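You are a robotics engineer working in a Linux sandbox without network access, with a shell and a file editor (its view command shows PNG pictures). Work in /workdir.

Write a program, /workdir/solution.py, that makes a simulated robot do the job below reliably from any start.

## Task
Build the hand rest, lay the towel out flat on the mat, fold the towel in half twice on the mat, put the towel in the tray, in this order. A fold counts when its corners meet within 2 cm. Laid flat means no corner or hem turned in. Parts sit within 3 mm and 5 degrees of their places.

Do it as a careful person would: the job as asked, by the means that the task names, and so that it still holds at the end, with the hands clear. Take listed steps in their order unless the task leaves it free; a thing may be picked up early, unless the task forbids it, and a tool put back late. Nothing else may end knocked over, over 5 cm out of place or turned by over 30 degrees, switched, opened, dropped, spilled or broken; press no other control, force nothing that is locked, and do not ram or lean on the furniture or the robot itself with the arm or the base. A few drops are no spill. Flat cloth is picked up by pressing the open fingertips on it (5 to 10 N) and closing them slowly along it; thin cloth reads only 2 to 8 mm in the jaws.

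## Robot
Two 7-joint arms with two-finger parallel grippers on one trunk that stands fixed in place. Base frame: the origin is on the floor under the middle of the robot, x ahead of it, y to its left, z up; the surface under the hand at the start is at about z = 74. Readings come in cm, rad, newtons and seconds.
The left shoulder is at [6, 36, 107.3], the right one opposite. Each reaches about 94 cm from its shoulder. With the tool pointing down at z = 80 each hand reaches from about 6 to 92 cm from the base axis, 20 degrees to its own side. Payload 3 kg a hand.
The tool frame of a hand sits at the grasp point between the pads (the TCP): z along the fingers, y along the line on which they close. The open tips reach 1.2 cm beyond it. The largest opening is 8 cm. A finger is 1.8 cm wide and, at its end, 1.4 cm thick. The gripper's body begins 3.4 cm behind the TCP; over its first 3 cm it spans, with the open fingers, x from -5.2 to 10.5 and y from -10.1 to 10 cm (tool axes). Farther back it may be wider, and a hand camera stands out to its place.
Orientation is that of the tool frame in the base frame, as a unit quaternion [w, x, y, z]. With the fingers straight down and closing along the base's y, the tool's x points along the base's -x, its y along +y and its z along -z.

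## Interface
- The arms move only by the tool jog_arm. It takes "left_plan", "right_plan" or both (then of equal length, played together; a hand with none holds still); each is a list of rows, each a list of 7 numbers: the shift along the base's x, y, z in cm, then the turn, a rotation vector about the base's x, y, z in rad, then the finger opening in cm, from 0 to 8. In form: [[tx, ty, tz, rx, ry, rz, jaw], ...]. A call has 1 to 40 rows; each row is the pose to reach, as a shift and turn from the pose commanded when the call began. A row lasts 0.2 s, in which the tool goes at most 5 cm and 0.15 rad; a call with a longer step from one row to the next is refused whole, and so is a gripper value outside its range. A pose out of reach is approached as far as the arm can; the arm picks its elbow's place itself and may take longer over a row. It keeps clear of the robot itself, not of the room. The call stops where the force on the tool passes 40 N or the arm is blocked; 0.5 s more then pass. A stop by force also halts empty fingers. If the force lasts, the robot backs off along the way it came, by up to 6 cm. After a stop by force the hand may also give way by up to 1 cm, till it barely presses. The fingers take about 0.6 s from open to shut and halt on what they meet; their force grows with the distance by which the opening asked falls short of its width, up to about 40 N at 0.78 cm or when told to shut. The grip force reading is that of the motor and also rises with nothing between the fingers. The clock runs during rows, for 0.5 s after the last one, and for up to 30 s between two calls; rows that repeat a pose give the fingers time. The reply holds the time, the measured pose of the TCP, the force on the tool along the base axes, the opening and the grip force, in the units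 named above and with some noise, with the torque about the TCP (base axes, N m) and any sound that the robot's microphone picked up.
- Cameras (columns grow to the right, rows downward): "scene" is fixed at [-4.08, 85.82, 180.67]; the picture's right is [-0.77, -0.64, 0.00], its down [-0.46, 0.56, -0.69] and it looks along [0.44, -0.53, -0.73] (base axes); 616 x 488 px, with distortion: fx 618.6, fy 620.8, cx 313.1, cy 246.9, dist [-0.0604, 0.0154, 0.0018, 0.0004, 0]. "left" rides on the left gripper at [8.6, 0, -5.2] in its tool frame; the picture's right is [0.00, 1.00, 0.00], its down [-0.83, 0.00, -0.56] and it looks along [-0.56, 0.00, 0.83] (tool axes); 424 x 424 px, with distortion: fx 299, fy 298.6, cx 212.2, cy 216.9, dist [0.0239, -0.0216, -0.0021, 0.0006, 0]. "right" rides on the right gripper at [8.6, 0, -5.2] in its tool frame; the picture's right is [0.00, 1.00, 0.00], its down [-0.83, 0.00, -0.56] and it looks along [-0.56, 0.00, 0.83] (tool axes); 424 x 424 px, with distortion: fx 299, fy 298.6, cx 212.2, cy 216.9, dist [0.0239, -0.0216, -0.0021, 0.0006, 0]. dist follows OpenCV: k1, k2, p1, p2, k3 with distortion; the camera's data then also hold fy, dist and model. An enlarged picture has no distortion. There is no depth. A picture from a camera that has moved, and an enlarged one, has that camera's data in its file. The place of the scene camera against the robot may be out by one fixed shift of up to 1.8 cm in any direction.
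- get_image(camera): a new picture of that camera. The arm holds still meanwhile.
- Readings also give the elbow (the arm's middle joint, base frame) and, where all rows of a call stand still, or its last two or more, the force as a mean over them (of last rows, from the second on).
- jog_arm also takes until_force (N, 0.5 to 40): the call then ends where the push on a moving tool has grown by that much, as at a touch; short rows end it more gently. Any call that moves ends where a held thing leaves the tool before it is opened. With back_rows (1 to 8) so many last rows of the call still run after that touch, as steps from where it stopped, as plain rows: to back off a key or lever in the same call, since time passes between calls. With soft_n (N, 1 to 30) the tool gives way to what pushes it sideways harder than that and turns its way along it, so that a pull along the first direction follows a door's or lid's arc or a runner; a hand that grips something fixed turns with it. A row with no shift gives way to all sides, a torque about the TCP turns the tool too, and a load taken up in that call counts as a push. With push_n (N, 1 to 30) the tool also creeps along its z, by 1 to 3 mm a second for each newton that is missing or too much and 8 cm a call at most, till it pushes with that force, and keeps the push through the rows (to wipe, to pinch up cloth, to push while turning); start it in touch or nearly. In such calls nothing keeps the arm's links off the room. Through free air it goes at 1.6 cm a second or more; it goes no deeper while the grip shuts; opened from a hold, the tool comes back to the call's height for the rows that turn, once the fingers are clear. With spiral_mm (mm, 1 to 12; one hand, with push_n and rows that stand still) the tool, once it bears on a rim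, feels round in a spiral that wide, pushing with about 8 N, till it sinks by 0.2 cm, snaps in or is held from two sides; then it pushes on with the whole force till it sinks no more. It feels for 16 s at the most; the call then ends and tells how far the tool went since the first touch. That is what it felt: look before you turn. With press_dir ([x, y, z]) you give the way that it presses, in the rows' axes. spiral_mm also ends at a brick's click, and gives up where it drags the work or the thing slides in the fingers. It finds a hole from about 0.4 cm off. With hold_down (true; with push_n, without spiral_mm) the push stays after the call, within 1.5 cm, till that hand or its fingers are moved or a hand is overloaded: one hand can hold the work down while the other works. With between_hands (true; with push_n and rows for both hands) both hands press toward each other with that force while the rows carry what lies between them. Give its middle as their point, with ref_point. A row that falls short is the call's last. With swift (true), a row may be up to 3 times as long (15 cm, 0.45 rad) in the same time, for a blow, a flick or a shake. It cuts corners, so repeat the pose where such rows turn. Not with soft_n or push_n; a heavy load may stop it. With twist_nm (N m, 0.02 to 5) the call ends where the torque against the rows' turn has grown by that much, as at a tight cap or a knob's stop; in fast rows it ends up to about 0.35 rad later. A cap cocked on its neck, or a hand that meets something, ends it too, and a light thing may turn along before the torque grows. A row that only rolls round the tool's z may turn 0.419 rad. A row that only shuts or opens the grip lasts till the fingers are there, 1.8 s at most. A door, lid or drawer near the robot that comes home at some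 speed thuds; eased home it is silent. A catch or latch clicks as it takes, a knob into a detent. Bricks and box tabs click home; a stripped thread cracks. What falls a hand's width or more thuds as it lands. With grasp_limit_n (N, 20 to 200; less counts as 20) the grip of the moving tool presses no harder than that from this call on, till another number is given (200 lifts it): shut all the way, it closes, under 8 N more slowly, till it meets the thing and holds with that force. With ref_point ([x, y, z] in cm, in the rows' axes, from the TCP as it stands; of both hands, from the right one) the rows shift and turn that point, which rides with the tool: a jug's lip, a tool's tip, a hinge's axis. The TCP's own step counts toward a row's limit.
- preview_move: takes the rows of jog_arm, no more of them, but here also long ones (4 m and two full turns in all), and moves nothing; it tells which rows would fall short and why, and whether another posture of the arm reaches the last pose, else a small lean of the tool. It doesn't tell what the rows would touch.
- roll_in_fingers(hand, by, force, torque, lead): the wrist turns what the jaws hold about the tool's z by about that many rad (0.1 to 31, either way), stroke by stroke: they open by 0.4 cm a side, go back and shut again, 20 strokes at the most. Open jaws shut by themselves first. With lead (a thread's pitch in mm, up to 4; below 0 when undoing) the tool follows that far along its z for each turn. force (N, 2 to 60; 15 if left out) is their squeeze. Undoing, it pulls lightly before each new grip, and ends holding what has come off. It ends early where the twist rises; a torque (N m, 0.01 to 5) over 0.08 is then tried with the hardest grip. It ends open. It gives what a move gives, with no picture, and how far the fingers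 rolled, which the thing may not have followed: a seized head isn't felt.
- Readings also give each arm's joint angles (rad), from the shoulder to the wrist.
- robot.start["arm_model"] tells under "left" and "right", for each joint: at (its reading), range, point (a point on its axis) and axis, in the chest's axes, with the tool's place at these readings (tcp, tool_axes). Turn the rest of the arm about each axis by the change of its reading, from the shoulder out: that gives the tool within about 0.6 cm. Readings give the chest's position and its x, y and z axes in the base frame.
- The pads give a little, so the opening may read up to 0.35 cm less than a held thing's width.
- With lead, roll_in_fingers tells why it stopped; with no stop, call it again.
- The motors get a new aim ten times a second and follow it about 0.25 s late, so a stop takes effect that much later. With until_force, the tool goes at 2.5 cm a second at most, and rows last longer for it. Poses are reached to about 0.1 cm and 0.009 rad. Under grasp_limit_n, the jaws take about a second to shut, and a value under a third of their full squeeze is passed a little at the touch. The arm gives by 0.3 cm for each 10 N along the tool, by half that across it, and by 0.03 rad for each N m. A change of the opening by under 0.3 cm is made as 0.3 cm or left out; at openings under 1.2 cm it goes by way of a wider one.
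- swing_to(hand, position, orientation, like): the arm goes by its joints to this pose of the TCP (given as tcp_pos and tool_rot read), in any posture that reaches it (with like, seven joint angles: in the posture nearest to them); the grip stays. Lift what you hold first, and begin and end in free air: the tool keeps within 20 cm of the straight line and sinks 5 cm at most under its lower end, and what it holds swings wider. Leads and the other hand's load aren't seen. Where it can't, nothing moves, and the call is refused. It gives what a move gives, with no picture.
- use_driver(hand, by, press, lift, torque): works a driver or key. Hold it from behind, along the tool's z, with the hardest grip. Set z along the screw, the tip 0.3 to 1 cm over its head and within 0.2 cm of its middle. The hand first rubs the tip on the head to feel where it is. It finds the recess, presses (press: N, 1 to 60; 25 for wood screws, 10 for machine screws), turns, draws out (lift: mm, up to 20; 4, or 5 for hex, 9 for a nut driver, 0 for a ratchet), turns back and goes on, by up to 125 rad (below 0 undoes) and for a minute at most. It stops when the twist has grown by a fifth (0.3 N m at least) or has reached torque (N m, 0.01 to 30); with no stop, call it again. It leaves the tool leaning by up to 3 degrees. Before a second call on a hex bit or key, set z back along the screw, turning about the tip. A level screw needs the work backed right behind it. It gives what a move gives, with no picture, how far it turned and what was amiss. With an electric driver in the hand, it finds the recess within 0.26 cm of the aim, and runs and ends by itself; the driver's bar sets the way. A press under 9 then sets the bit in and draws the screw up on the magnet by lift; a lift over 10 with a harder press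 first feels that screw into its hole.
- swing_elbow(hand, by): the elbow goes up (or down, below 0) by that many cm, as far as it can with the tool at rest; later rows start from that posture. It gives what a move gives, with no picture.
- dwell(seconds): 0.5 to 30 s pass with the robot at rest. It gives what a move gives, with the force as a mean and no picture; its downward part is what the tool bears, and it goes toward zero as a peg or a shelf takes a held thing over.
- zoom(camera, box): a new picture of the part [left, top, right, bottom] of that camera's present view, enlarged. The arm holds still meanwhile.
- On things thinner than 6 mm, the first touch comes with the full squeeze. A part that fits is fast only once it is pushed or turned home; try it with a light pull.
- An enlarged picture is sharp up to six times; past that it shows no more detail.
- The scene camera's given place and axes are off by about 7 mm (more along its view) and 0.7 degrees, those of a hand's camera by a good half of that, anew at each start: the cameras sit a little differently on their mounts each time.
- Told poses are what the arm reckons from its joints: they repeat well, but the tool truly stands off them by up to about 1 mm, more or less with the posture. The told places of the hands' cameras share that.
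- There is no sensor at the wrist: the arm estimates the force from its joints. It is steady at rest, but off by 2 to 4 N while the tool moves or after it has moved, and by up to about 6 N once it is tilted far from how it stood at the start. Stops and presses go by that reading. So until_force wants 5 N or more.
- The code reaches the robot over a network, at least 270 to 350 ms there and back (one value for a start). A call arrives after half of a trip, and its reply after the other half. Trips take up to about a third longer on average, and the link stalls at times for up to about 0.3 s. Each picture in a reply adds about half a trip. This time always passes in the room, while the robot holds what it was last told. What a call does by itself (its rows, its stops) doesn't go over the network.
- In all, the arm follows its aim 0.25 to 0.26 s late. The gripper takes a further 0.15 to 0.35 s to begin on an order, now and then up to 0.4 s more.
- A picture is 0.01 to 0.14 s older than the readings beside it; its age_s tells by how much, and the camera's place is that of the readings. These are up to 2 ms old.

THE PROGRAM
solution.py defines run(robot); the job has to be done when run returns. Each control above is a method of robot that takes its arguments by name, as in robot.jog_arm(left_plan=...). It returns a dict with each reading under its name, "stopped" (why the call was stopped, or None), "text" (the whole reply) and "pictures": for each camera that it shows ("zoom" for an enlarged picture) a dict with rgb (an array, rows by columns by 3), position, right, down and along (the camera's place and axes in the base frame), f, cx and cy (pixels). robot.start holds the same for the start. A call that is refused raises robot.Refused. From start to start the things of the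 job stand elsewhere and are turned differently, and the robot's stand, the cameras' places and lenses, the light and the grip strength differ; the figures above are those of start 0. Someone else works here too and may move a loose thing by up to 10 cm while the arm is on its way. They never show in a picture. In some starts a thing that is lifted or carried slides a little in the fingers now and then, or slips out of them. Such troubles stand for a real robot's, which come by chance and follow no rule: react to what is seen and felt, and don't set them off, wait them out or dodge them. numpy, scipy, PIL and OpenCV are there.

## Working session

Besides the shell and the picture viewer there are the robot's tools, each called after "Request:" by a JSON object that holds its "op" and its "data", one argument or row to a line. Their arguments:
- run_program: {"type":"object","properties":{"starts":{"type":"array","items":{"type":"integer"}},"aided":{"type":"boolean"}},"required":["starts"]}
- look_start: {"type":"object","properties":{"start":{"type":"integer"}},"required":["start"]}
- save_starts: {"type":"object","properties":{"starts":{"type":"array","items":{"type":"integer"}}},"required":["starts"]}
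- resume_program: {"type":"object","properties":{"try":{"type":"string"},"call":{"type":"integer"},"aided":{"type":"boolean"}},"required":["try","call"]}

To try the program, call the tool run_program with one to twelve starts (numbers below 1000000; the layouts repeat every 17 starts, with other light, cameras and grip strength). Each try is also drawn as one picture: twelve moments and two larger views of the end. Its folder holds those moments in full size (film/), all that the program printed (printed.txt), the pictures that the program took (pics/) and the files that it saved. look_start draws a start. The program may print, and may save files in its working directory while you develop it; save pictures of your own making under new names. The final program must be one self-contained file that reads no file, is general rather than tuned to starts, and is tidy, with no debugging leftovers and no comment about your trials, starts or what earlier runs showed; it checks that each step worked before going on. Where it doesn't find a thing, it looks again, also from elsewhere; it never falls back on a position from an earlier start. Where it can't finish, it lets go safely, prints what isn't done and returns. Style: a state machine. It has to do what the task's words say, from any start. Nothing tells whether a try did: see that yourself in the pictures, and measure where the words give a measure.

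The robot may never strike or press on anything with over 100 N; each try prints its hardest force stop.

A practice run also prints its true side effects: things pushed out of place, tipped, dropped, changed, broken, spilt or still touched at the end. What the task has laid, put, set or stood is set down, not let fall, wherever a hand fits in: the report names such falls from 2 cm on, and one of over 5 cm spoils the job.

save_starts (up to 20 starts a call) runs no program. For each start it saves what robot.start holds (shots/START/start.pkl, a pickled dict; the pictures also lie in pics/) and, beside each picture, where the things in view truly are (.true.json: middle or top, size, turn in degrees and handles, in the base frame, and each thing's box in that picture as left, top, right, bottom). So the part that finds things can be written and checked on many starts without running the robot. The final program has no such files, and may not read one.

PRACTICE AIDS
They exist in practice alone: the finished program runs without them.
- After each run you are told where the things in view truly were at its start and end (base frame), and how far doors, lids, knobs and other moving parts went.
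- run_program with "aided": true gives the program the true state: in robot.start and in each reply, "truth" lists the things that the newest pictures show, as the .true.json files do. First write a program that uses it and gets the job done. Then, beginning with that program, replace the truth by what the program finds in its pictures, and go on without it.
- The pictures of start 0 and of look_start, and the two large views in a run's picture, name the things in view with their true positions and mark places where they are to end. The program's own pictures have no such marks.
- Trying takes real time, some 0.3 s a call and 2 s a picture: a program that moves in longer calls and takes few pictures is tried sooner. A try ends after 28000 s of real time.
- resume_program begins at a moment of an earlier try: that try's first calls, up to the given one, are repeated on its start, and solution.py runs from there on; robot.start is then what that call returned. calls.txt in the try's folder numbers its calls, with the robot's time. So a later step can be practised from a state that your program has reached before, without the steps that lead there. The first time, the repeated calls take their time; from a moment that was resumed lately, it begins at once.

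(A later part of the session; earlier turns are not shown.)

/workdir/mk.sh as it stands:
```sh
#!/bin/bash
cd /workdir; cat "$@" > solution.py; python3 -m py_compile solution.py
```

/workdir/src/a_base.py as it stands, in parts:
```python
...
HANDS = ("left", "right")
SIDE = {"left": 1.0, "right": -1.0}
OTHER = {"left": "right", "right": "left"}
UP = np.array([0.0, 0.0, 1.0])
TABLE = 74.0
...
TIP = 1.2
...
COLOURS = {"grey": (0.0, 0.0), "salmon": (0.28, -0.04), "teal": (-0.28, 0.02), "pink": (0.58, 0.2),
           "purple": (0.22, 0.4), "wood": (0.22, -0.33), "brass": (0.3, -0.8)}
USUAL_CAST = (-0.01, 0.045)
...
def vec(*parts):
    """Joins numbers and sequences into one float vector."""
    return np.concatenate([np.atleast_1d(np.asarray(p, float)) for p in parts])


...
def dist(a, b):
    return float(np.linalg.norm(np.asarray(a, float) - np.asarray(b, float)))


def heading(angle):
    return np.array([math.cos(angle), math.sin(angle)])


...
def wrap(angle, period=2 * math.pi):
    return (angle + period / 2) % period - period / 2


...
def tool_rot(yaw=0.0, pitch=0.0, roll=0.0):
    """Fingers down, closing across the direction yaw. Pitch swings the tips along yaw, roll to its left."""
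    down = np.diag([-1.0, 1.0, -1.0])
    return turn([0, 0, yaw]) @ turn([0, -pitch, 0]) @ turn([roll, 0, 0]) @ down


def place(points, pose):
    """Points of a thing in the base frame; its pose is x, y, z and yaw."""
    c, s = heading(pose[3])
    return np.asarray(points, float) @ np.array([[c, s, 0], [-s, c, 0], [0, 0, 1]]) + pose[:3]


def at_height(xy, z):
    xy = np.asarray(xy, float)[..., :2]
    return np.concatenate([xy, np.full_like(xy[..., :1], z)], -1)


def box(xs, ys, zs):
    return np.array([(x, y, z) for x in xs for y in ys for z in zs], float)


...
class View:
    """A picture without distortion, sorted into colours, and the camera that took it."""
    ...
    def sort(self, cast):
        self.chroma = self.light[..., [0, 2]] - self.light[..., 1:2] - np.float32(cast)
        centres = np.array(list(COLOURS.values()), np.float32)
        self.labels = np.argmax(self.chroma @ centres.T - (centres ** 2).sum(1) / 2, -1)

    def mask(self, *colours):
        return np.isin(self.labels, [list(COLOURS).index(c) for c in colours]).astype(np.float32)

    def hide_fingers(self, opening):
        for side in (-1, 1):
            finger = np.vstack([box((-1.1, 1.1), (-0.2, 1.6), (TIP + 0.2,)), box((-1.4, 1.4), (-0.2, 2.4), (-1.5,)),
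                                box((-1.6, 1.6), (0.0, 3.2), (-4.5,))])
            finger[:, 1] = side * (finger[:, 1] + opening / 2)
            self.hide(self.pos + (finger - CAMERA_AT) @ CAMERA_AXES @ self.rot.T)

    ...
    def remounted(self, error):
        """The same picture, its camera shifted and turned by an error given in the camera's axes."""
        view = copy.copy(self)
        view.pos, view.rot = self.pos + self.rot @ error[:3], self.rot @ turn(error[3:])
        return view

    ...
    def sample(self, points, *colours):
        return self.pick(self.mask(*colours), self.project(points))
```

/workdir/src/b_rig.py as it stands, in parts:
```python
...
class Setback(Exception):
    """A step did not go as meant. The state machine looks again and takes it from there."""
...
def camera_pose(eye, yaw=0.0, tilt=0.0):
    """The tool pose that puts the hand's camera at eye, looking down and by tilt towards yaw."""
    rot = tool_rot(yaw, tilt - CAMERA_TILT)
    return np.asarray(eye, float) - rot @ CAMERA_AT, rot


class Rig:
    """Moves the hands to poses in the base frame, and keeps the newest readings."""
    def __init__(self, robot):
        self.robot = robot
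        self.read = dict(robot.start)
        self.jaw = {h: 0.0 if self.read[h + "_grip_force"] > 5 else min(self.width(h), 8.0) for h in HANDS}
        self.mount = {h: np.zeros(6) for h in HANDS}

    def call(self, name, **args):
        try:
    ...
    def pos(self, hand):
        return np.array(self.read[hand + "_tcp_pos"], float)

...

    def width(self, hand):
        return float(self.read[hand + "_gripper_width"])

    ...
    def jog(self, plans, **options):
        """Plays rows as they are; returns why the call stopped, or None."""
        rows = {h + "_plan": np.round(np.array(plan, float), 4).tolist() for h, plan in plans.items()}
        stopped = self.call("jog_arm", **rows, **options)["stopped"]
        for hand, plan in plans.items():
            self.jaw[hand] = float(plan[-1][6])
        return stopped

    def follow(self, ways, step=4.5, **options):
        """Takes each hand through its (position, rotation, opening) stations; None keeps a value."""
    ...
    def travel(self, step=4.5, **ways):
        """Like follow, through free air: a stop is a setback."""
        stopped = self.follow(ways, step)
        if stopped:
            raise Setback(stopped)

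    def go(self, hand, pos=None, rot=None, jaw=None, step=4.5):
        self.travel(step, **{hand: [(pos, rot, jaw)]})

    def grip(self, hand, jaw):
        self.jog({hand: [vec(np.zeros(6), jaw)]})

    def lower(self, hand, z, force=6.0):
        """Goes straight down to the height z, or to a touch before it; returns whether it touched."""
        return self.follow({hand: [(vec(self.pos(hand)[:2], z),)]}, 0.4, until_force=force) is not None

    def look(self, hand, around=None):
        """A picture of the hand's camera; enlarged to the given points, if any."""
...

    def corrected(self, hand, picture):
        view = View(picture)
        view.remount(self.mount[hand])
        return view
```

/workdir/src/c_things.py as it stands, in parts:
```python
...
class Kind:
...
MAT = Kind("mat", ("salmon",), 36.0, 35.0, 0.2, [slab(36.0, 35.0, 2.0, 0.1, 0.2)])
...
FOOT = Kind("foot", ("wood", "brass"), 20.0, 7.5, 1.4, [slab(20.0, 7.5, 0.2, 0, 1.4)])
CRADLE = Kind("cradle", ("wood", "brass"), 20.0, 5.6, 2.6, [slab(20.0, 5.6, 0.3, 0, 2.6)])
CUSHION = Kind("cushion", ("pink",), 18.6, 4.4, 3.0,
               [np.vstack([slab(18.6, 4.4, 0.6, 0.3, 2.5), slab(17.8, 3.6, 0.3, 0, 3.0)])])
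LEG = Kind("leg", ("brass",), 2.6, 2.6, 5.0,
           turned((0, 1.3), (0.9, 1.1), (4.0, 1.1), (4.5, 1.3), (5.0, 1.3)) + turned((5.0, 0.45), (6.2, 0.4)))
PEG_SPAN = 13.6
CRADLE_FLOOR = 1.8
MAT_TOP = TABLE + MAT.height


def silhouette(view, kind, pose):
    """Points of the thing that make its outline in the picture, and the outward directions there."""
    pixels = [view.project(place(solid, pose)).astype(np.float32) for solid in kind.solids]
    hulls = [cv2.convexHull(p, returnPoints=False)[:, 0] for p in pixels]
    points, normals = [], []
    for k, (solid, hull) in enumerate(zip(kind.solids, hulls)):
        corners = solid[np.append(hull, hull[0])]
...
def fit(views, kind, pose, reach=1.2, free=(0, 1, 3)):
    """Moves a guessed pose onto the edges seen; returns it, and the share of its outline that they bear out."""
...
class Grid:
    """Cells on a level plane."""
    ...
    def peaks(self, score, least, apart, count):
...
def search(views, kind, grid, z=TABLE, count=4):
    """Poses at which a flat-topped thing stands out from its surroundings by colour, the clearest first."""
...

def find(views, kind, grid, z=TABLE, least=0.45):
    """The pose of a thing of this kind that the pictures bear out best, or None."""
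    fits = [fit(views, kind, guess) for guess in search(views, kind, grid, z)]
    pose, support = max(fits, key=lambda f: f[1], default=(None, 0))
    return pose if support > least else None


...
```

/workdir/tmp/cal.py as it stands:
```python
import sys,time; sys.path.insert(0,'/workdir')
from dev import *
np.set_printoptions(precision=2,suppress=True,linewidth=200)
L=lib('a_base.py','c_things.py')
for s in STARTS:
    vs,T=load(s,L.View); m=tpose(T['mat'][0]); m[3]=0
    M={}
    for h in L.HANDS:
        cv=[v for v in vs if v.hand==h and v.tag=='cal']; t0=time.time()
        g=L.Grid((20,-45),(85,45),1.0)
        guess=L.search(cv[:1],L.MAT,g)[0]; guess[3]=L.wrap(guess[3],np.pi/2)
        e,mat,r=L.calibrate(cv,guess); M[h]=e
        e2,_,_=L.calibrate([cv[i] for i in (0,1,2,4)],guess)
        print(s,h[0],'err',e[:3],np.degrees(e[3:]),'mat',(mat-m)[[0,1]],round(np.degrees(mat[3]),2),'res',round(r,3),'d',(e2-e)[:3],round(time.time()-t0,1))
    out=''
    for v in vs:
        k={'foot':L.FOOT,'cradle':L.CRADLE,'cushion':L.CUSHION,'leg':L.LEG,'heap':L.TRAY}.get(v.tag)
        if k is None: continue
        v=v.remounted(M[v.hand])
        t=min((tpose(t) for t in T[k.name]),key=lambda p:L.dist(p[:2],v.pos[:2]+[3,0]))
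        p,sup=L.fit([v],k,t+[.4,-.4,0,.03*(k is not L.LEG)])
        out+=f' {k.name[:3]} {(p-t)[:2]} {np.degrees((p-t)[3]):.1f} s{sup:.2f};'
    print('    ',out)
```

```bash
cd /workdir
python3 - <<'EOF'
p='src/b_rig.py'; s=open(p).read()
s=s.replace('''        self.mount = {h: np.zeros(6) for h in HANDS}
''','''        self.mount = {h: np.zeros(6) for h in HANDS}
        self.cast = {h: USUAL_CAST for h in HANDS}
''')
a=s.index('    def corrected(')
s=s[:a]+'''    def corrected(self, hand, picture):
        view = View(picture, self.cast[hand])
        view.hide_fingers(self.width(hand))
        return view.remounted(self.mount[hand])

    def look_at(self, hand, point, far, yaw=0.0, tilt=0.0, around=None):
        """Takes the hand's camera to where it sees the point from that far, and takes a picture."""
        self.go(hand, *camera_pose(point + far * vec(-math.sin(tilt) * heading(yaw), math.cos(tilt)), yaw, tilt))
        return self.look(hand, around)


'''
s=s.replace('''    def width(self, hand):''','''    def pose(self, hand):
        return vec(self.pos(hand), self.yaw(hand))

    def width(self, hand):''')
s=s.replace('''    def grip(self, hand, jaw):''','''    def rise(self, hand, z):
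        if self.pos(hand)[2] < z - 0.3:
            self.go(hand, vec(self.pos(hand)[:2], z), step=3.0)

    def settle(self, hand, pose):
        """Brings the upright tool to a pose as exactly as the arm can."""
        for _ in range(3):
            self.go(hand, pose[:3], tool_rot(pose[3]), step=3.0)
            if dist(self.pos(hand)[:2], pose[:2]) < 0.04:
                break

    def grip(self, hand, jaw):''')
open(p,'w').write(s)
p='src/a_base.py'; s=open(p).read()
s=s.replace('''def at_height(''','''def compose(first, second):
    return vec(place(second[:3], first), first[3] + second[3])


def invert(pose):
    return vec(place(-pose[:3], vec(0, 0, 0, -pose[3])), -pose[3])


def at_height(''')
open(p,'w').write(s)
p='src/c_things.py'; s=open(p).read()
s=s.replace('''PEG_SPAN = 13.6
CRADLE_FLOOR = 1.8
MAT_TOP = TABLE + MAT.height
''','''MAT_TOP = TABLE + MAT.height

# Where the parts belong, seen from the foot.
LEG_SEATS = [vec(side * 6.8, 0, FOOT.height, 0) for side in (-1, 1)]
CRADLE_SEAT = vec(0, 0, FOOT.height + LEG.height, 0)
CUSHION_SEAT = CRADLE_SEAT + vec(0, 0, 1.8, 0)
FRAME = Kind("frame", ("wood", "brass"), 20.0, 5.6, CRADLE_SEAT[2] + CRADLE.height,
             FOOT.solids + [place(CRADLE.solids[0], CRADLE_SEAT)])
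''')
a=s.index('def find(views')
s=s[:a]+'''def find(views, kind, grid, z=TABLE):
    """The pose of a thing of this kind that the pictures bear out best, or None."""
    fits = [fit(views, kind, guess) for guess in search(views, kind, grid, z)]
    pose, support = max(fits, key=lambda f: f[1], default=(None, 0))
    return pose if support > 0.55 else None


def leg_evidence(views, feet):
    """For each place of a standing leg, how well the pictures agree on brass all the way up."""
    shares = []
    for view in views:
        column = np.array([view.sample(feet + z * UP, "brass") for z in (0.3, 1.2, 2.5, 3.8, 4.8)])
        seen = (~np.isnan(column)).sum(0)
        shares.append(np.where(seen >= 3, np.nansum(column, 0) / np.maximum(seen, 1), np.nan))
    return np.nansum(np.sqrt(shares), 0) / np.maximum((~np.isnan(shares)).sum(0), min(2, len(views)))


def find_legs(views, grid):
    """The poses of the legs that stand on the table."""
    score = ndimage.gaussian_filter(leg_evidence(views, at_height(grid.xy, TABLE)), 0.5 / grid.cell)
    legs = []
    for index in grid.peaks(score, 0.45, 2.4, 5):
        pose, support = fit(views, LEG, vec(grid.xy[index], TABLE, 0))
        if support > 0.35 and all(dist(pose, other) > 2.0 for other in legs):
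            legs.append(pose)
    return legs


def top_points(kind, pose):
    """Points spread over the top of a thing, for keeping clear of it."""
    xs, ys = (np.linspace(-size / 2, size / 2, int(size) + 2) for size in (kind.length, kind.width))
    return place(box(xs, ys, [max(solid[:, 2].max() for solid in kind.solids)]), pose)


def hand_clearance(pose, opening, obstacles):
    """The least gap between the upright hand at a pose, or on its way down to it, and the points."""
    local = place(obstacles, invert(pose))
    local[:, 1] = np.abs(local[:, 1])
    gaps = []
    for low, high in (((-1.0, opening / 2, -TIP), (1.0, opening / 2 + 1.6)),
                      ((-1.2, opening / 2, 1.0), (1.2, opening / 2 + 2.8)),
                      ((-4.0, -1, 3.4), (4.0, 10.2)), ((-10.5, -1, 3.4), (0, 2.5))):
        gaps.append(np.maximum((low - local).max(1), (local[:, :2] - high).max(1)).min())
    return min(gaps)


'''
open(p,'w').write(s)
EOF
cat > src/d_rest.py <<'EOF'
# ---------------------------------------------------------------- the workplace

class Bench:
    """What the two jobs share: the robot, the mat that it goes by, and the idle arm's place."""

    def __init__(self, robot):
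        self.rig = Rig(robot)
        self.mat = None

    def on_mat(self, x, y, z=MAT_TOP):
        """The point that lies so far ahead and to the left of the mat's middle."""
        return at_height(place(vec(x, y, 0), self.mat), z)

    def parked(self, hand):
        side = SIDE[hand]
        return vec(33, side * max(52, side * self.mat[1] + 50), 110), tool_rot(), 8.0

    def take_turn(self, hand):
        """Gets the other arm out of this one's way."""
        other = OTHER[hand]
        if dist(self.rig.pos(other), self.parked(other)[0]) > 3:
            self.rig.rise(other, 98)
            self.rig.go(other, *self.parked(other))

    def spot_mat(self):
        """Where the mat lies, roughly, by its colour in all three cameras."""
        grid = Grid((20, -50), (90, 50), 1.0)
        views = [self.rig.look(hand) for hand in HANDS]
        views.append(View(self.rig.call("get_image", camera="scene")["pictures"]["scene"]))
        seen = np.fmax.reduce([view.sample(at_height(grid.xy, MAT_TOP), "salmon") for view in views]) > 0.5
        seen = ndimage.binary_opening(seen, iterations=2)
        middle = np.median(grid.xy[seen], 0) if seen.sum() > 100 else (self.rig.pos("left") + self.rig.pos("right"))[:2] / 2
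        self.mat = vec(middle, TABLE, 0)

    def calibrate(self, hand):
        """Measures the mat, and with it how the hand's camera really sits and tints."""
        rig, side = self.rig, SIDE[hand]
        self.take_turn(hand)
        rig.mount[hand], rig.cast[hand] = np.zeros(6), USUAL_CAST
        views = [rig.look_at(hand, self.on_mat(-2, 3 * side), 44)]
        guesses = search(views, MAT, Grid(self.mat[:2] - 40, self.mat[:2] + 40, 1.0))
        if not guesses:
            raise Setback("the mat is not to be seen")
        self.mat = vec(guesses[0][:3], wrap(guesses[0][3], math.pi / 2))
        rig.cast[hand] += np.median(views[0].chroma[views[0].mask("salmon") > 0], 0) - COLOURS["salmon"]
        views[0].sort(rig.cast[hand])
        for x, y, far, yaw, tilt in ((0, 0, 42, 0.9, 0.3), (-12, 10, 22, 0.6, 0.6), (-12, -8, 22, -1.4, 0.6),
                                     (0, 0, 42, -1.9, 0.3)):
            views.append(rig.look_at(hand, self.on_mat(x, y * side), far, yaw * side, tilt))
        rig.mount[hand], self.mat, miss = calibrate(views, self.mat)
        if miss > 0.1:
            raise Setback("the pictures of the mat disagree")


# ---------------------------------------------------------------- the hand rest

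# Height of the grasp over a part's bottom, and the opening to come with.
GRASPS = {LEG: (4.0, 4.6), CRADLE: (2.0, 7.0), CUSHION: (2.9, 6.0)}
CRUISE = TABLE + 17


class Builder:
    """The states that put the hand rest together, with the left hand."""

    hand = "left"

    def __init__(self, bench):
        self.bench, self.rig = bench, bench.rig
        self.foot = None
        self.filled = [False, False]
        self.framed = False
        self.loose = []
        self.held = None
        self.surveys = 0

    # ---- what is where

    def standing(self, complete=False):
        """The parts of the rest that are in their places, or all of them."""
        parts = [(FOOT, self.foot)]
        parts += [(LEG, compose(self.foot, seat)) for seat, done in zip(LEG_SEATS, self.filled) if done or complete]
        return parts + [(CRADLE, compose(self.foot, CRADLE_SEAT))] * (self.framed or complete)

    def obstacles(self, but=None, complete=False):
        return np.vstack([top_points(kind, pose) for kind, pose in self.standing(complete) + self.loose
                          if pose is not but])

    def lying(self, kind):
        return [pose for k, pose in self.loose if k is kind]

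    def forget(self, pose):
        self.loose = [(k, p) for k, p in self.loose if p is not pose]

    def survey(self):
        """Looks over the left half of the table and finds every part anew."""
        rig, bench = self.rig, self.bench
        bench.take_turn(self.hand)
        rig.rise(self.hand, CRUISE + 5)
        shift = (self.surveys % 3 + 1) % 3 - 1
        self.surveys += 1
        views = [rig.look_at(self.hand, bench.on_mat(x + 4 * shift, y - 5 * shift), 40, yaw + 0.4 * shift, tilt)
                 for x, y, yaw, tilt in ((0, 8, 0, 0.1), (-6, 34, 0, 0.1), (14, 40, 0, 0.1), (14, 20, 0, 0.15))]
        grid = Grid(bench.mat[:2] + (-24, -20), bench.mat[:2] + (34, 50), 0.4)
        foot = find(views, FRAME if self.framed else FOOT, grid)
        if foot is None:
            raise Setback("the foot is not to be seen")
        self.foot = vec(foot[:3], wrap(foot[3] - math.pi / 2, math.pi) + math.pi / 2)
        self.loose = []
        if not self.framed:
            pegs = np.array([compose(self.foot, seat)[:3] for seat in LEG_SEATS])
            self.filled = list(leg_evidence(views, pegs) > 0.6)
            self.loose += [(LEG, leg) for leg in find_legs(views, grid) if min(dist(leg[:2], p[:2]) for p in pegs) > 3]
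        for kind in (CUSHION,) if self.framed else (CUSHION, CRADLE):
            pose = find(views, kind, grid)
            if pose is None:
                raise Setback(f"the {kind.name} is not to be seen")
            self.loose.append((kind, pose))
        return self.choose

    def choose(self):
        """The next step. What could not be reached beside the finished rest goes onto the mat first."""
        for kind, pose in self.loose:
            if kind is not LEG and not any(self.filled) and self.grasp_for(kind, pose, complete=True)[1] < 1.5:
                self.take(kind, pose)
                self.put_aside()
                return self.choose
        if not all(self.filled):
            return self.set_leg
        return self.set_cushion if self.framed else self.set_cradle

    # ---- handling

    def grasp_for(self, kind, pose, complete=False):
        """The hand's pose for taking a part that keeps best clear of the others, and its clearance."""
        height, opening = GRASPS[kind]
        obstacles = self.obstacles(pose, complete)
        if kind is LEG:
            options = [(vec(pose[:2], pose[2] + height, yaw), 0.5 * abs(yaw)) for yaw in np.arange(-1.5, 0.8, 0.25)]
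        else:
            yaw = wrap(pose[3] + 0.9, math.pi) - 0.9
            options = [(vec(pose[:2] + shift * heading(yaw), pose[2] + height, yaw), 0.3 * abs(shift))
                       for shift in (0, -1.5, 1.5, -3, 3)]
        gaps = [hand_clearance(grasp, opening, obstacles) for grasp, _ in options]
        best = int(np.argmax([3 * min(gap, 1.0) - cost for gap, (_, cost) in zip(gaps, options)]))
        low = obstacles[:, 2] < pose[2] + height + 2
        return options[best][0], hand_clearance(options[best][0], opening, obstacles[~low]) if (~low).any() else 9.0

    def measure(self, kind, pose, yaw):
        """Looks at a thing from close by; a setback if it is no longer there."""
        self.rig.rise(self.hand, CRUISE)
        far, tilt = (22, 0.7) if kind is LEG else (26, 0.0)
        middle = pose[:3] + UP * kind.height / (2 if kind is LEG else 1)
        around = place(box((-kind.length / 2 - 2, kind.length / 2 + 2), (-kind.width / 2 - 2, kind.width / 2 + 2),
                           (0, kind.height + 1)), pose)
        view = self.rig.look_at(self.hand, middle, far, yaw, tilt, around)
        found, support = fit([view], kind, pose)
        self.note("measure", kind, found, support)
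        if support < 0.6:
            raise Setback(f"the {kind.name} is not where it was")
        return found, view

    def take(self, kind, seen):
        """Picks a loose part up."""
        rig, hand = self.rig, self.hand
        grasp, _ = self.grasp_for(kind, seen)
        pose, close = self.measure(kind, seen, grasp[3] - (kind is LEG) * 0.8)
        seen[:] = pose
        grasp, _ = self.grasp_for(kind, seen)
        rig.go(hand, grasp[:3] + UP * max(7, CRUISE - 3 - grasp[2]), tool_rot(grasp[3]), GRASPS[kind][1])
        last = rig.look(hand)
        again, support = fit([last], kind, pose)
        self.note("again", kind, again, support)
        if support < 0.4 or dist(again[:2], pose[:2]) > 0.6:
            raise Setback(f"the {kind.name} has been moved")
        if kind is LEG:
            pose = fit([close, last], kind, pose)[0]
            grasp[:2] = pose[:2]
            self.note("both", kind, pose, 1)
        rig.settle(hand, grasp + vec(0, 0, 4.0, 0))
        if rig.follow({hand: [(grasp[:3],)]}, 0.5, until_force=8):
            raise Setback(f"the fingers met something on the way to the {kind.name}")
        rig.grip(hand, 0.0)
        self.note("grip", kind, rig.pose(hand) - grasp, rig.width(hand))
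        if abs(rig.width(hand) - kind.width + 0.1) > 0.45:
            rig.grip(hand, GRASPS[kind][1])
            raise Setback(f"the {kind.name} is not between the fingers")
        grip = compose(invert(rig.pose(hand)), pose)
        self.held = kind, vec(grip[0] * (kind is not LEG), 0, grip[2], 0)
        self.forget(seen)

    def carry(self, target, above):
        """Takes the held part to so far above a pose, just clear of what lies on the way."""
        rig, hand = self.rig, self.hand
        kind, grip = self.held
        goal = compose(target, invert(grip))
        start, obstacles = rig.pose(hand), self.obstacles()
        level = max(start[2] + 1, goal[2] + above)
        for share in np.linspace(0, 1, 15):
            pose = start + (goal - start) * share
            local = np.abs(place(obstacles, invert(compose(pose, grip))))
            near = (local[:, 0] < kind.length / 2 + 1.5) & (local[:, 1] < kind.width / 2 + (3 if kind is LEG else 1.5))
            level = max(level, obstacles[near, 2].max(initial=0) + 0.8 - grip[2])
            while hand_clearance(vec(pose[:2], level, pose[3]), kind.width, obstacles) < 0.8:
                level += 0.5
        rig.travel(3.0, **{hand: [(vec(start[:2], level),), (vec(goal[:2], level), tool_rot(goal[3]))]})
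        return goal

    def check_grip(self):
        """Sees how the part sits in the fingers now."""
        rig, hand = self.rig, self.hand
        kind, grip = self.held
        if rig.width(hand) < kind.width - 0.8:
            raise Setback(f"the {kind.name} has slipped out")
        view = rig.look(hand)
        pose, support = fit([view], kind, compose(rig.pose(hand), grip))
        self.note("hand", kind, pose, support)
        self.note("  grip", None, compose(invert(rig.pose(hand)), pose) - grip, 0)

    def release(self):
        kind, _ = self.held
        self.rig.grip(self.hand, kind.width + 1.4)
        self.held = None
        self.rig.go(self.hand, self.rig.pos(self.hand) + UP * 6, step=2.0)

    def put_aside(self):
        """Sets the held part down on a free spot of the mat."""
        kind, grip = self.held
        obstacles = self.obstacles()
        spots = [vec(self.bench.on_mat(x, y), -math.pi / 2) for x in (3, -7, 9, -12) for y in (-1, -5, 3)]

        def room(spot):
            local = np.abs(place(obstacles, invert(spot))[:, :2]) - (kind.length / 2, kind.width / 2)
            return min(local.max(1).min(), 5.0)

        spot = max(spots, key=room)
        goal = self.carry(spot, 1.5)
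        self.rig.lower(self.hand, goal[2] - 1.0)
        self.release()
        self.loose.append((kind, spot))

    def seat(self, target, depth):
        """Lowers the held part into its place, feeling for it if it stands on a rim."""
        rig, hand = self.rig, self.hand
        self.carry(target, depth + 1.0)
        self.check_grip()
        goal = compose(target, invert(self.held[1]))
        rig.settle(hand, goal + vec(0, 0, depth + 0.6, 0))
        self.note("hover", None, rig.pose(hand) - goal, 0)
        touched = rig.lower(hand, goal[2] - 0.8, 7.0)
        self.note("touch", None, rig.pose(hand) - goal, touched)
        if touched and rig.pos(hand)[2] > goal[2] + depth * 0.4:
            rig.jog({hand: [np.zeros(7)] * 3}, push_n=8, spiral_mm=5)
            self.note("spiral", None, rig.pose(hand) - goal, rig.read["stopped"])
        if not touched or abs(rig.pos(hand)[2] - goal[2]) > depth * 0.45:
            raise Setback(f"the {self.held[0].name} does not go into its place")

    # ---- the steps

    def set_leg(self):
        legs = self.lying(LEG)
        if not legs:
            raise Setback("a leg is not to be seen")
        leg = min(legs, key=lambda pose: dist(pose[:2], self.foot[:2]))
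        self.foot, _ = self.measure(FOOT, self.foot, 0.0)
        free = [k for k in (0, 1) if not self.filled[k]]
        peg = max(free, key=lambda k: min(dist(compose(self.foot, LEG_SEATS[k])[:2], other[:2]) for other in legs))
        self.take(LEG, leg)
        target = vec(compose(self.foot, LEG_SEATS[peg])[:3], 0)
        self.seat(target, 1.4)
        self.release()
        self.filled[peg] = True
        return self.choose

    def set_cradle(self):
        rig, hand = self.rig, self.hand
        self.foot, _ = self.measure(FOOT, self.foot, self.foot[3] - math.pi)
        self.take(CRADLE, self.lying(CRADLE)[0])
        self.seat(compose(self.foot, CRADLE_SEAT) - vec(0, 0, 0, math.pi), 1.2)
        self.framed = True
        shift = self.bench.mat[1] + 33 - self.foot[1]
        if shift > 1:
            rig.go(hand, rig.pos(hand) + vec(0, shift, 0.1), step=1.0)
            self.foot[1] += shift
        self.release()
        return self.choose

    def set_cushion(self):
        self.foot, _ = self.measure(FRAME, self.foot, self.foot[3] - math.pi)
        self.take(CUSHION, self.lying(CUSHION)[0])
        self.seat(compose(self.foot, CUSHION_SEAT) - vec(0, 0, 0, math.pi), 0.8)
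        self.release()
        return self.inspect

    def inspect(self):
        self.measure(CUSHION, compose(self.foot, CUSHION_SEAT), 0.0)
        return None

    def recover(self):
        rig, hand = self.rig, self.hand
        if self.held and rig.width(hand) > self.held[0].width - 0.8:
            rig.go(hand, rig.pos(hand) + UP * 2, step=1.0)
            self.put_aside()
        self.held = None
        rig.rise(hand, CRUISE)
        rig.go(hand, jaw=8.0)
        return self.survey

    def note(self, *a):
        pass


EOF
cat > exp/t_rest.py <<'EOF'
import json,time
def run(robot):
    np.set_printoptions(precision=2,suppress=True,linewidth=200)
    LOG=open('log.txt','w')
    def log(*a): print(*a,file=LOG,flush=True)
    bench=Bench(robot); rig=bench.rig; b=Builder(bench); n=[0]; t0=time.time()
    call=rig.call
    def counted(name,**k):
        r=call(name,**k); n[0]+=1
        if r.get('stopped') and 'as much as was asked' not in r['stopped']: log('   STOP',n[0],r['stopped'][:150])
        if 'ound' in r.get('text','') and name=='jog_arm':
            for l in r['text'].split('\n'):
                if 'ound' in l: log('   SOUND',n[0],l[:150])
        return r
    rig.call=counted
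    def note(tag,kind,pose,x):
        tr=''
        if kind is not None and tag!='grip' and rig.read.get('truth'):
            ts=[t for t in rig.read['truth'] if t['name'].endswith('foot' if kind is FRAME else kind.name)]
            if ts:
                t=min(ts,key=lambda t:dist(t['centre'][:2],pose[:2]))
                tr=f"err {pose[:3]-vec(t['centre'][:2],t['foot_top_z'][0])} {math.degrees(wrap(pose[3]-math.radians(t['yaw']),math.pi))*(kind is not LEG):.1f} tilt {t['tilt']}"
        log(' ',n[0],tag,kind.name if kind else '',pose,x if not isinstance(x,float) else round(x,2),tr)
    b.note=note
    bench.spot_mat(); bench.calibrate('left'); log('mat',bench.mat,rig.mount['left'])
    state=b.survey; fails=0
    while state and fails<4:
        log(state.__name__,n[0],rig.read['time_s'])
        try:
            s=state; state=state()
            if s==b.survey: log('  found',b.foot,b.filled,[(k.name,p) for k,p in b.loose])
        except Setback as e:
            log('SETBACK',n[0],e); print('SETBACK',n[0],e); fails+=1; state=b.recover
    print('end',rig.read['time_s'],round(time.time()-t0))
EOF
./mk.sh src/a_base.py src/c_things.py src/b_rig.py src/d_rest.py exp/t_rest.py
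```

```text
(no output)
```

Request:
{"op": "run_program", "data": {
  "starts": [0,4,7,9],
  "aided": true
}}

```text
start 0: the program ran to its end; ended at 254 s after 157 calls; force stops 0; side effects: none; picture: runs/019_start0/film.png
truly, at the start (base frame, cm): hand rest foot middle [67.7, 39.2, 75.4], turned 112.0 degrees; hand rest leg middle [37.1, 35.9, 77.1], turned -129.0 degrees; hand rest leg middle [49.1, 50.5, 77.1], turned -24.0 degrees; hand rest cradle middle [46.1, 36.1, 75.3], turned 99.0 degrees; hand rest cushion middle [55.4, 37.7, 75.5], turned -90.0 degrees; towel middle [73.8, -25.1, 76.2], its own corners [[65.0, -31.0, 74.7], [72.4, -21.8, 74.3], [71.6, -10.2, 75.7], [85.7, -30.1, 74.8]], 34% lying open; mat top [53.5, 7.4, 74.2], turned 90.0 degrees; tray top [45.8, -25.0, 74.4], turned -93.0 degrees; tray middle [45.8, -25.0, 75.1], turned -93.0 degrees
truly, at the end (base frame, cm): hand rest foot middle [67.7, 39.9, 75.4], turned 112.0 degrees; hand rest leg middle [65.2, 46.2, 78.5], turned -129.0 degrees; hand rest leg middle [70.2, 33.6, 78.5], turned -40.0 degrees; hand rest cradle middle [67.7, 39.8, 81.7], turned 112.0 degrees; hand rest cushion middle [67.7, 39.9, 83.7], turned -69.0 degrees; towel middle [73.8, -25.1, 76.2], its own corners [[65.0, -31.0, 74.7], [72.4, -21.8, 74.3], [71.6, -10.2, 75.7], [85.7, -30.1, 74.8]], 34% lying open; tray top [45.8, -25.0, 74.4], turned -93.0 degrees; light switch rocker middle [103.3, 35.0, 119.3], turned to 7.0 degrees (shut -7.0, open 7.0); hand rest leaflet middle [90.6, 13.4, 87.3], turned -85.0 degrees
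truly, parts that move: light switch rocker turns from -7 (shut) to 7 (open) degrees: 7 at the start, 7 to 7 on the way, 7 at the end
SETBACK 42 the fingers met something on the way to the cradle
SETBACK 72 a leg is not to be seen
SETBACK 90 the fingers met something on the way to the cradle
end 253.8 163

start 4: the program ran to its end; ended at 260 s after 145 calls; force stops 0; side effects: none; picture: runs/019_start4/film.png
truly, at the start (base frame, cm): hand rest foot middle [71.9, 32.4, 75.5], turned 71.0 degrees; hand rest leg middle [38.8, 27.4, 77.1], turned -44.0 degrees; hand rest leg middle [36.8, 38.9, 77.1], turned 43.0 degrees; hand rest cradle middle [46.2, 37.3, 75.3], turned -87.0 degrees; hand rest cushion middle [57.7, 40.3, 75.5], turned -70.0 degrees; towel middle [68.0, -17.7, 76.0], its own corners [[58.9, -26.4, 75.1], [66.2, -15.4, 74.3], [60.0, -7.9, 74.7], [83.4, -20.2, 74.3]], 35% lying open; mat top [53.5, 7.4, 74.2], turned 90.0 degrees; tray top [45.4, -25.1, 74.4], turned -88.0 degrees; tray middle [45.4, -25.1, 75.1], turned -88.0 degrees
truly, at the end (base frame, cm): hand rest foot middle [71.8, 40.0, 75.4], turned 71.0 degrees; hand rest leg middle [74.0, 46.5, 78.5], turned -38.0 degrees; hand rest leg middle [69.6, 33.6, 78.5], turned 49.0 degrees; hand rest cradle middle [71.9, 40.0, 81.7], turned -109.0 degrees; hand rest cushion middle [72.0, 40.0, 83.7], turned -109.0 degrees; towel middle [68.0, -17.7, 76.0], its own corners [[58.9, -26.4, 75.1], [66.2, -15.4, 74.3], [60.0, -7.9, 74.7], [83.4, -20.2, 74.3]], 35% lying open; mat top [53.5, 7.4, 74.2], turned 90.0 degrees; tray top [45.4, -25.1, 74.4], turned -88.0 degrees; hand rest leaflet middle [91.1, 22.6, 87.3], turned -91.0 degrees; light switch rocker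 middle [103.3, 35.0, 119.3], turned to 7.0 degrees (shut -7.0, open 7.0)
truly, parts that move: light switch rocker turns from -7 (shut) to 7 (open) degrees: 7 at the start, 7 to 7 on the way, 7 at the end
SETBACK 109 the cushion does not go into its place
end 259.7 187

start 7: the program ran to its end; ended at 229 s after 131 calls; force stops 0; side effects: none; picture: runs/019_start7/film.png
truly, at the start (base frame, cm): hand rest foot middle [65.0, 22.9, 75.4], turned -90.0 degrees; hand rest leg middle [38.2, 21.7, 77.1], turned 93.0 degrees; hand rest leg middle [72.5, 13.0, 77.1], turned 106.0 degrees; hand rest cradle middle [47.2, 25.0, 75.3], turned -104.0 degrees; hand rest cushion middle [56.4, 23.0, 75.5], turned 89.0 degrees; towel middle [71.0, -41.3, 76.0], its own corners [[62.2, -46.8, 74.3], [69.3, -38.7, 74.2], [68.0, -26.6, 74.4], [84.1, -46.4, 74.5]], 37% lying open; mat top [53.5, -7.6, 74.2], turned 90.0 degrees; tray top [45.7, -39.0, 74.4], turned -92.0 degrees; tray middle [45.7, -39.0, 75.1], turned -92.0 degrees; hand rest leaflet middle [89.7, 11.0, 87.3], turned -86.0 degrees
truly, at the end (base frame, cm): hand rest foot middle [65.0, 22.9, 75.4], turned -90.0 degrees; hand rest leg middle [65.0, 16.1, 78.5], turned 93.0 degrees; hand rest leg middle [65.0, 29.8, 78.5], turned 105.0 degrees; hand rest cradle middle [65.0, -7.7, 75.5], turned -86.0 degrees; hand rest cushion middle [46.6, -8.7, 75.7], turned 90.0 degrees; towel middle [71.0, -41.3, 76.0], its own corners [[62.2, -46.8, 74.3], [69.3, -38.7, 74.2], [68.0, -26.6, 74.4], [84.1, -46.4, 74.5]], 37% lying open; mat top [53.5, -7.6, 74.2], turned 90.0 degrees; tray top [45.7, -39.0, 74.4], turned -92.0 degrees; tray middle [45.7, -39.0, 75.1], turned -92.0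 degrees
truly, parts that move: light switch rocker turns from -7 (shut) to 7 (open) degrees: 7 at the start, 7 to 7 on the way, 7 at the end
SETBACK 38 the foot is not where it was
SETBACK 77 a leg is not to be seen
SETBACK 118 the cradle is not between the fingers
SETBACK 131 the foot is not where it was
end 227.9 143

start 9: the program ran to its end; ended at 190 s after 109 calls; force stops 0; side effects: none; picture: runs/019_start9/film.png
truly, at the start (base frame, cm): hand rest foot middle [67.3, 24.1, 75.4], turned -95.0 degrees; hand rest leg middle [43.4, 28.9, 77.1], turned -60.0 degrees; hand rest leg middle [34.6, 22.6, 77.1], turned 171.0 degrees; hand rest cradle middle [39.1, 13.0, 75.4], turned 165.0 degrees; hand rest cushion middle [50.5, 27.3, 75.5], turned 85.0 degrees; towel middle [67.0, -33.9, 76.1], its own corners [[57.1, -39.8, 74.8], [66.2, -31.5, 74.2], [61.2, -27.8, 76.2], [79.7, -39.6, 74.8]], 32% lying open; mat top [48.5, -7.6, 74.2], turned 90.0 degrees; tray middle [41.7, -38.0, 75.1], turned -90.0 degrees; hand rest leaflet middle [84.3, 12.9, 87.3], turned -86.0 degrees
truly, at the end (base frame, cm): hand rest foot middle [68.0, 27.0, 75.4], turned -94.0 degrees; hand rest leg middle [57.4, 23.3, 75.3], turned -145.0 degrees; hand rest leg middle [68.5, 33.7, 78.5], turned 171.0 degrees; hand rest cradle middle [41.4, -12.7, 75.5], turned 91.0 degrees; hand rest cushion middle [51.4, -8.6, 75.7], turned 90.0 degrees; towel middle [67.0, -33.9, 76.1], its own corners [[57.1, -39.8, 74.8], [66.2, -31.5, 74.2], [61.2, -27.8, 76.2], [79.7, -39.6, 74.8]], 32% lying open; mat top [48.5, -7.6, 74.2], turned 90.0 degrees; tray top [41.7, -38.0, 74.4], turned -90.0 degrees; hand rest leaflet middle [84.3, 12.9, 87.3],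 turned -86.0 degrees; light switch rocker middle [98.4, 20.0, 119.3], turned to 7.0 degrees (shut -7.0, open 7.0); tray middle [41.7, -38.0, 75.1], turned -90.0 degrees
truly, parts that move: light switch rocker turns from -7 (shut) to 7 (open) degrees: 7 at the start, 7 to 7 on the way, 7 at the end
SETBACK 61 stopped in row 11 (left hand): the held thing left the tool; the commanded pose is now the measured one
SETBACK 72 a leg is not to be seen
SETBACK 98 a leg is not to be seen
SETBACK 109 a leg is not to be seen
end 189.4 121
```

```bash
cd /workdir; for s in 0 9; do echo == $s; cat runs/019_start$s/log.txt | cut -c1-220; done
```

```text
== 0
mat [53.43  7.44 74.   -0.  ] [ 0.16 -0.36 -0.7  -0.01 -0.    0.  ]
survey 14 19.3
  found [67.65 39.28 74.    1.95] [np.False_, np.False_] [('leg', array([49.01, 50.57, 74.  ,  0.  ])), ('leg', array([37.07, 35.91, 74.  ,  0.  ])), ('cushion', array([55.33, 37.76, 74.  ,  1.56])), ('cradle', array([45
choose 22 32.6
  24 measure cushion [55.34 37.68 74.    1.56] 1.0 err [-0.06 -0.02  0.  ] -0.5 tilt 0
  26 again cushion [55.33 37.75 74.    1.56] 1.0 err [-0.07  0.05  0.  ] -0.5 tilt 0
  31 grip cushion [ 0.02  0.    0.   -0.  ] 4.34 
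choose 35 58.2
  38 measure cradle [46.01 36.1  74.    1.72] 1.0 err [-0.09  0.    0.  ] -0.4 tilt 0
  40 again cradle [46.06 35.98 74.    1.72] 1.0 err [-0.04 -0.12  0.  ] -0.5 tilt 0
SETBACK 42 the fingers met something on the way to the cradle
recover 42 70.0
survey 44 73.3
  found [67.67 39.28 74.    1.95] [np.False_, np.False_] [('leg', array([49.  , 50.56, 74.  ,  0.  ])), ('cushion', array([56.49, 11.96, 74.  ,  1.54])), ('cradle', array([45.98, 36.23, 74.  ,  1.72]))]
choose 53 86.6
set_leg 53 86.6
  55 measure foot [67.64 39.26 74.    1.95] 1.0 err [-0.06  0.06  0.  ] -0.4 tilt 0
  57 measure leg [49.03 50.49 74.    0.  ] 0.98 err [-0.07 -0.01  0.  ] 0.0 tilt 0
  59 again leg [49.03 50.58 74.    0.  ] 0.81 err [-0.07  0.08  0.  ] 0.0 tilt 0
  59 both leg [49.   50.54 74.    0.  ] 1 err [-0.1   0.04  0.  ] 0.0 tilt 0
  64 grip leg [-0.02 -0.01  0.04  0.  ] 2.5 
  66 hand leg [70.15 32.97 77.81 -0.  ] 0.91 err [-0.05  0.07  0.01] 0.0 tilt 0
  66   grip  [-0.01  0.04  0.    0.  ] 0 
  69 hover  [ 0.01 -0.05  1.96 -0.  ] 0 
  70 touch  [ 0.01  0.   -0.02 -0.  ] True 
choose 72 119.0
set_leg 72 119.0
SETBACK 72 a leg is not to be seen
recover 72 119.0
survey 74 121.7
  found [67.68 39.21 74.    1.95] [np.False_, np.False_] [('leg', array([36.97, 35.91, 74.  ,  0.  ])), ('cushion', array([56.54, 11.93, 74.  ,  1.55])), ('cradle', array([45.92, 36.14, 74.  ,  1.72]))]
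choose 83 132.1
  85 measure cradle [46.01 36.1  74.    1.72] 1.0 err [-0.09 -0.    0.  ] -0.4 tilt 0
  87 again cradle [46.01 36.17 74.    1.72] 1.0 err [-0.09  0.07  0.  ] -0.5 tilt 0
SETBACK 90 the fingers met something on the way to the cradle
recover 90 145.1
survey 92 148.3
  found [67.66 39.26 74.    1.95] [np.True_, np.False_] [('leg', array([37.06, 35.9 , 74.  ,  0.  ])), ('cushion', array([56.55, 11.91, 74.  ,  1.54])), ('cradle', array([45.95, 36.2 , 74.  ,  1.72]))]
choose 101 162.0
set_leg 101 162.0
  103 measure foot [67.66 39.24 74.    1.95] 1.0 err [-0.04  0.04  0.  ] -0.4 tilt 0
  105 measure leg [37.01 35.89 74.    0.  ] 0.93 err [-0.09 -0.01  0.  ] -0.0 tilt 0
  107 again leg [37.01 35.96 74.    0.  ] 0.78 err [-0.09  0.06  0.  ] -0.0 tilt 0
  107 both leg [36.99 35.94 74.    0.  ] 1 err [-0.11  0.04  0.  ] -0.0 tilt 0
  112 grip leg [-0.02  0.02  0.03 -0.  ] 2.5 
  114 hand leg [65.19 45.49 77.81  0.01] 0.94 err [-0.11 -0.01  0.01] -0.0 tilt 1
  114   grip  [-0.   -0.07  0.    0.  ] 0 
  116 hover  [-0.01  0.02  2.02 -0.  ] 0 
  117 touch  [ 0.01  0.06 -0.03 -0.  ] True 
choose 119 195.3
set_cradle 119 195.3
  122 measure foot [67.67 39.27 74.    1.95] 1.0 err [-0.03  0.07  0.  ] -0.3 tilt 0
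  124 measure cradle [46.03 36.15 74.    1.72] 1.0 err [-0.07  0.05  0.  ] -0.3 tilt 0
  126 again cradle [45.98 36.19 74.    1.72] 1.0 err [-0.12  0.09  0.  ] -0.4 tilt 0
  130 grip cradle [-0.03  0.01 -0.07 -0.  ] 5.57 
  132 hand cradle [67.63 39.28 82.66 -1.2 ] 0.5 err [-0.07 -0.02  0.06] 0.5 tilt 0
  132   grip  [ 0. -0.  0.  0.] 0 
  133 hover  [0.01 0.01 1.83 0.  ] 0 
  134 touch  [ 0.02  0.04 -0.03  0.  ] True 
choose 137 223.0
set_cushion 137 223.0
  140 measure frame [67.66 39.86 74.    1.95] 0.95 err [-0.04 -0.04  0.  ] -0.4 tilt 0
  142 measure cushion [56.55 12.07 74.    1.54] 1.0 err [-0.05  0.07 -0.2 ] -0.6 tilt 0
  144 again cushion [56.53 11.92 74.    1.54] 1.0 err [-0.07 -0.08 -0.2 ] -0.6 tilt 0
  149 grip cushion [ 0.04 -0.   -0.01 -0.  ] 4.32 
  151 hand cushion [67.62 39.72 84.05 -1.2 ] 0.94 err [-0.08 -0.08 -0.05] -0.5 tilt 0
  151   grip  [ 0.08 -0.11  0.   -0.  ] 0 
  152 hover  [-0.01 -0.02  1.35 -0.  ] 0 
  153 touch  [ 0.    0.1  -0.17 -0.  ] True 
inspect 155 250.1
  157 measure cushion [67.65 39.91 82.2   1.94] 1.0 err [-0.05  0.01  0.  ] 0.4 tilt 0
== 9
mat [48.45 -7.73 74.   -0.  ] [ 0.13  0.08 -0.08 -0.   -0.    0.01]
survey 14 21.1
  found [67.21 24.01 74.    1.49] [np.False_, np.False_] [('leg', array([43.31, 28.79, 74.  ,  0.  ])), ('leg', array([34.56, 22.43, 74.  ,  0.  ])), ('cushion', array([50.45, 27.18, 74.  ,  1.49])), ('cradle', array([38
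choose 22 33.6
  24 measure cushion [50.49 27.14 74.    1.48] 1.0 err [-0.01 -0.16  0.  ] -0.0 tilt 0
  26 again cushion [50.45 27.22 74.    1.48] 1.0 err [-0.05 -0.08  0.  ] 0.0 tilt 0
  31 grip cushion [-0.01  0.07  0.02 -0.  ] 4.32 
choose 35 60.7
  38 measure cradle [39.05 12.88 74.    2.88] 1.0 err [-0.05 -0.12  0.  ] 0.1 tilt 1
  40 again cradle [39.15 12.85 74.    2.88] 1.0 err [ 0.05 -0.15  0.  ] 0.2 tilt 1
  45 grip cradle [ 0.01 -0.06  0.05  0.  ] 5.59 
choose 49 87.3
set_leg 49 87.3
  52 measure foot [67.19 24.01 74.    1.49] 1.0 err [-0.11 -0.09  0.  ] 0.4 tilt 0
  54 measure leg [43.34 28.8  74.    0.  ] 0.9 err [-0.06 -0.1   0.  ] 0.0 tilt 0
  56 again leg [43.32 28.8  74.    0.  ] 0.72 err [-0.08 -0.1   0.  ] 0.0 tilt 0
  56 both leg [43.33 28.8  74.    0.  ] 1 err [-0.07 -0.1   0.  ] 0.0 tilt 0
  60 grip leg [-0.08  0.03  0.03  0.  ] 2.48 
   STOP 61 stopped in row 11 (left hand): the held thing left the tool; the commanded pose is now the measured one
SETBACK 61 stopped in row 11 (left hand): the held thing left the tool; the commanded pose is now the measured one
recover 61 110.7
survey 63 114.1
  found [68.   26.94 74.    1.49] [np.False_, np.False_] [('cushion', array([51.36, -8.8 , 74.  ,  1.57])), ('cradle', array([ 41.27, -12.94,  74.  ,   1.58]))]
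choose 72 125.5
set_leg 72 125.5
SETBACK 72 a leg is not to be seen
recover 72 125.5
survey 73 129.8
  found [68.07 26.82 74.    1.49] [np.False_, np.False_] [('leg', array([34.53, 22.46, 74.  ,  0.  ])), ('cushion', array([51.5 , -8.87, 74.  ,  1.58])), ('cradle', array([ 41.38, -13.15,  74.  ,   1.58]))]
choose 81 141.3
set_leg 81 141.3
  83 measure foot [67.98 26.97 74.    1.49] 0.87 err [-0.12 -0.03  0.  ] 0.4 tilt 0
  85 measure leg [34.59 22.43 74.    0.  ] 0.88 err [-0.01 -0.17  0.  ] 0.0 tilt 0
  87 again leg [34.59 22.44 74.    0.  ] 0.76 err [-0.01 -0.16  0.  ] 0.0 tilt 0
  87 both leg [34.59 22.43 74.    0.  ] 1 err [-0.01 -0.17  0.  ] 0.0 tilt 0
  90 grip leg [ 0.08  0.04  0.01 -0.  ] 2.48 
  92 hand leg [68.34 33.6  77.73 -0.  ] 0.94 err [-0.06 -0.1   0.03] 0.0 tilt 1
  92   grip  [-0.11 -0.14  0.    0.  ] 0 
  95 hover  [ 0.06 -0.04  1.97  0.01] 0 
  96 touch  [ 0.04 -0.05  0.03  0.01] True 
choose 98 174.9
set_leg 98 174.9
SETBACK 98 a leg is not to be seen
recover 98 174.9
survey 100 177.9
  found [68.03 26.78 74.    1.49] [np.False_, np.True_] [('cushion', array([51.45, -8.84, 74.  ,  1.57])), ('cradle', array([ 41.38, -13.04,  74.  ,   1.58]))]
choose 109 189.4
set_leg 109 189.4
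SETBACK 109 a leg is not to be seen
```

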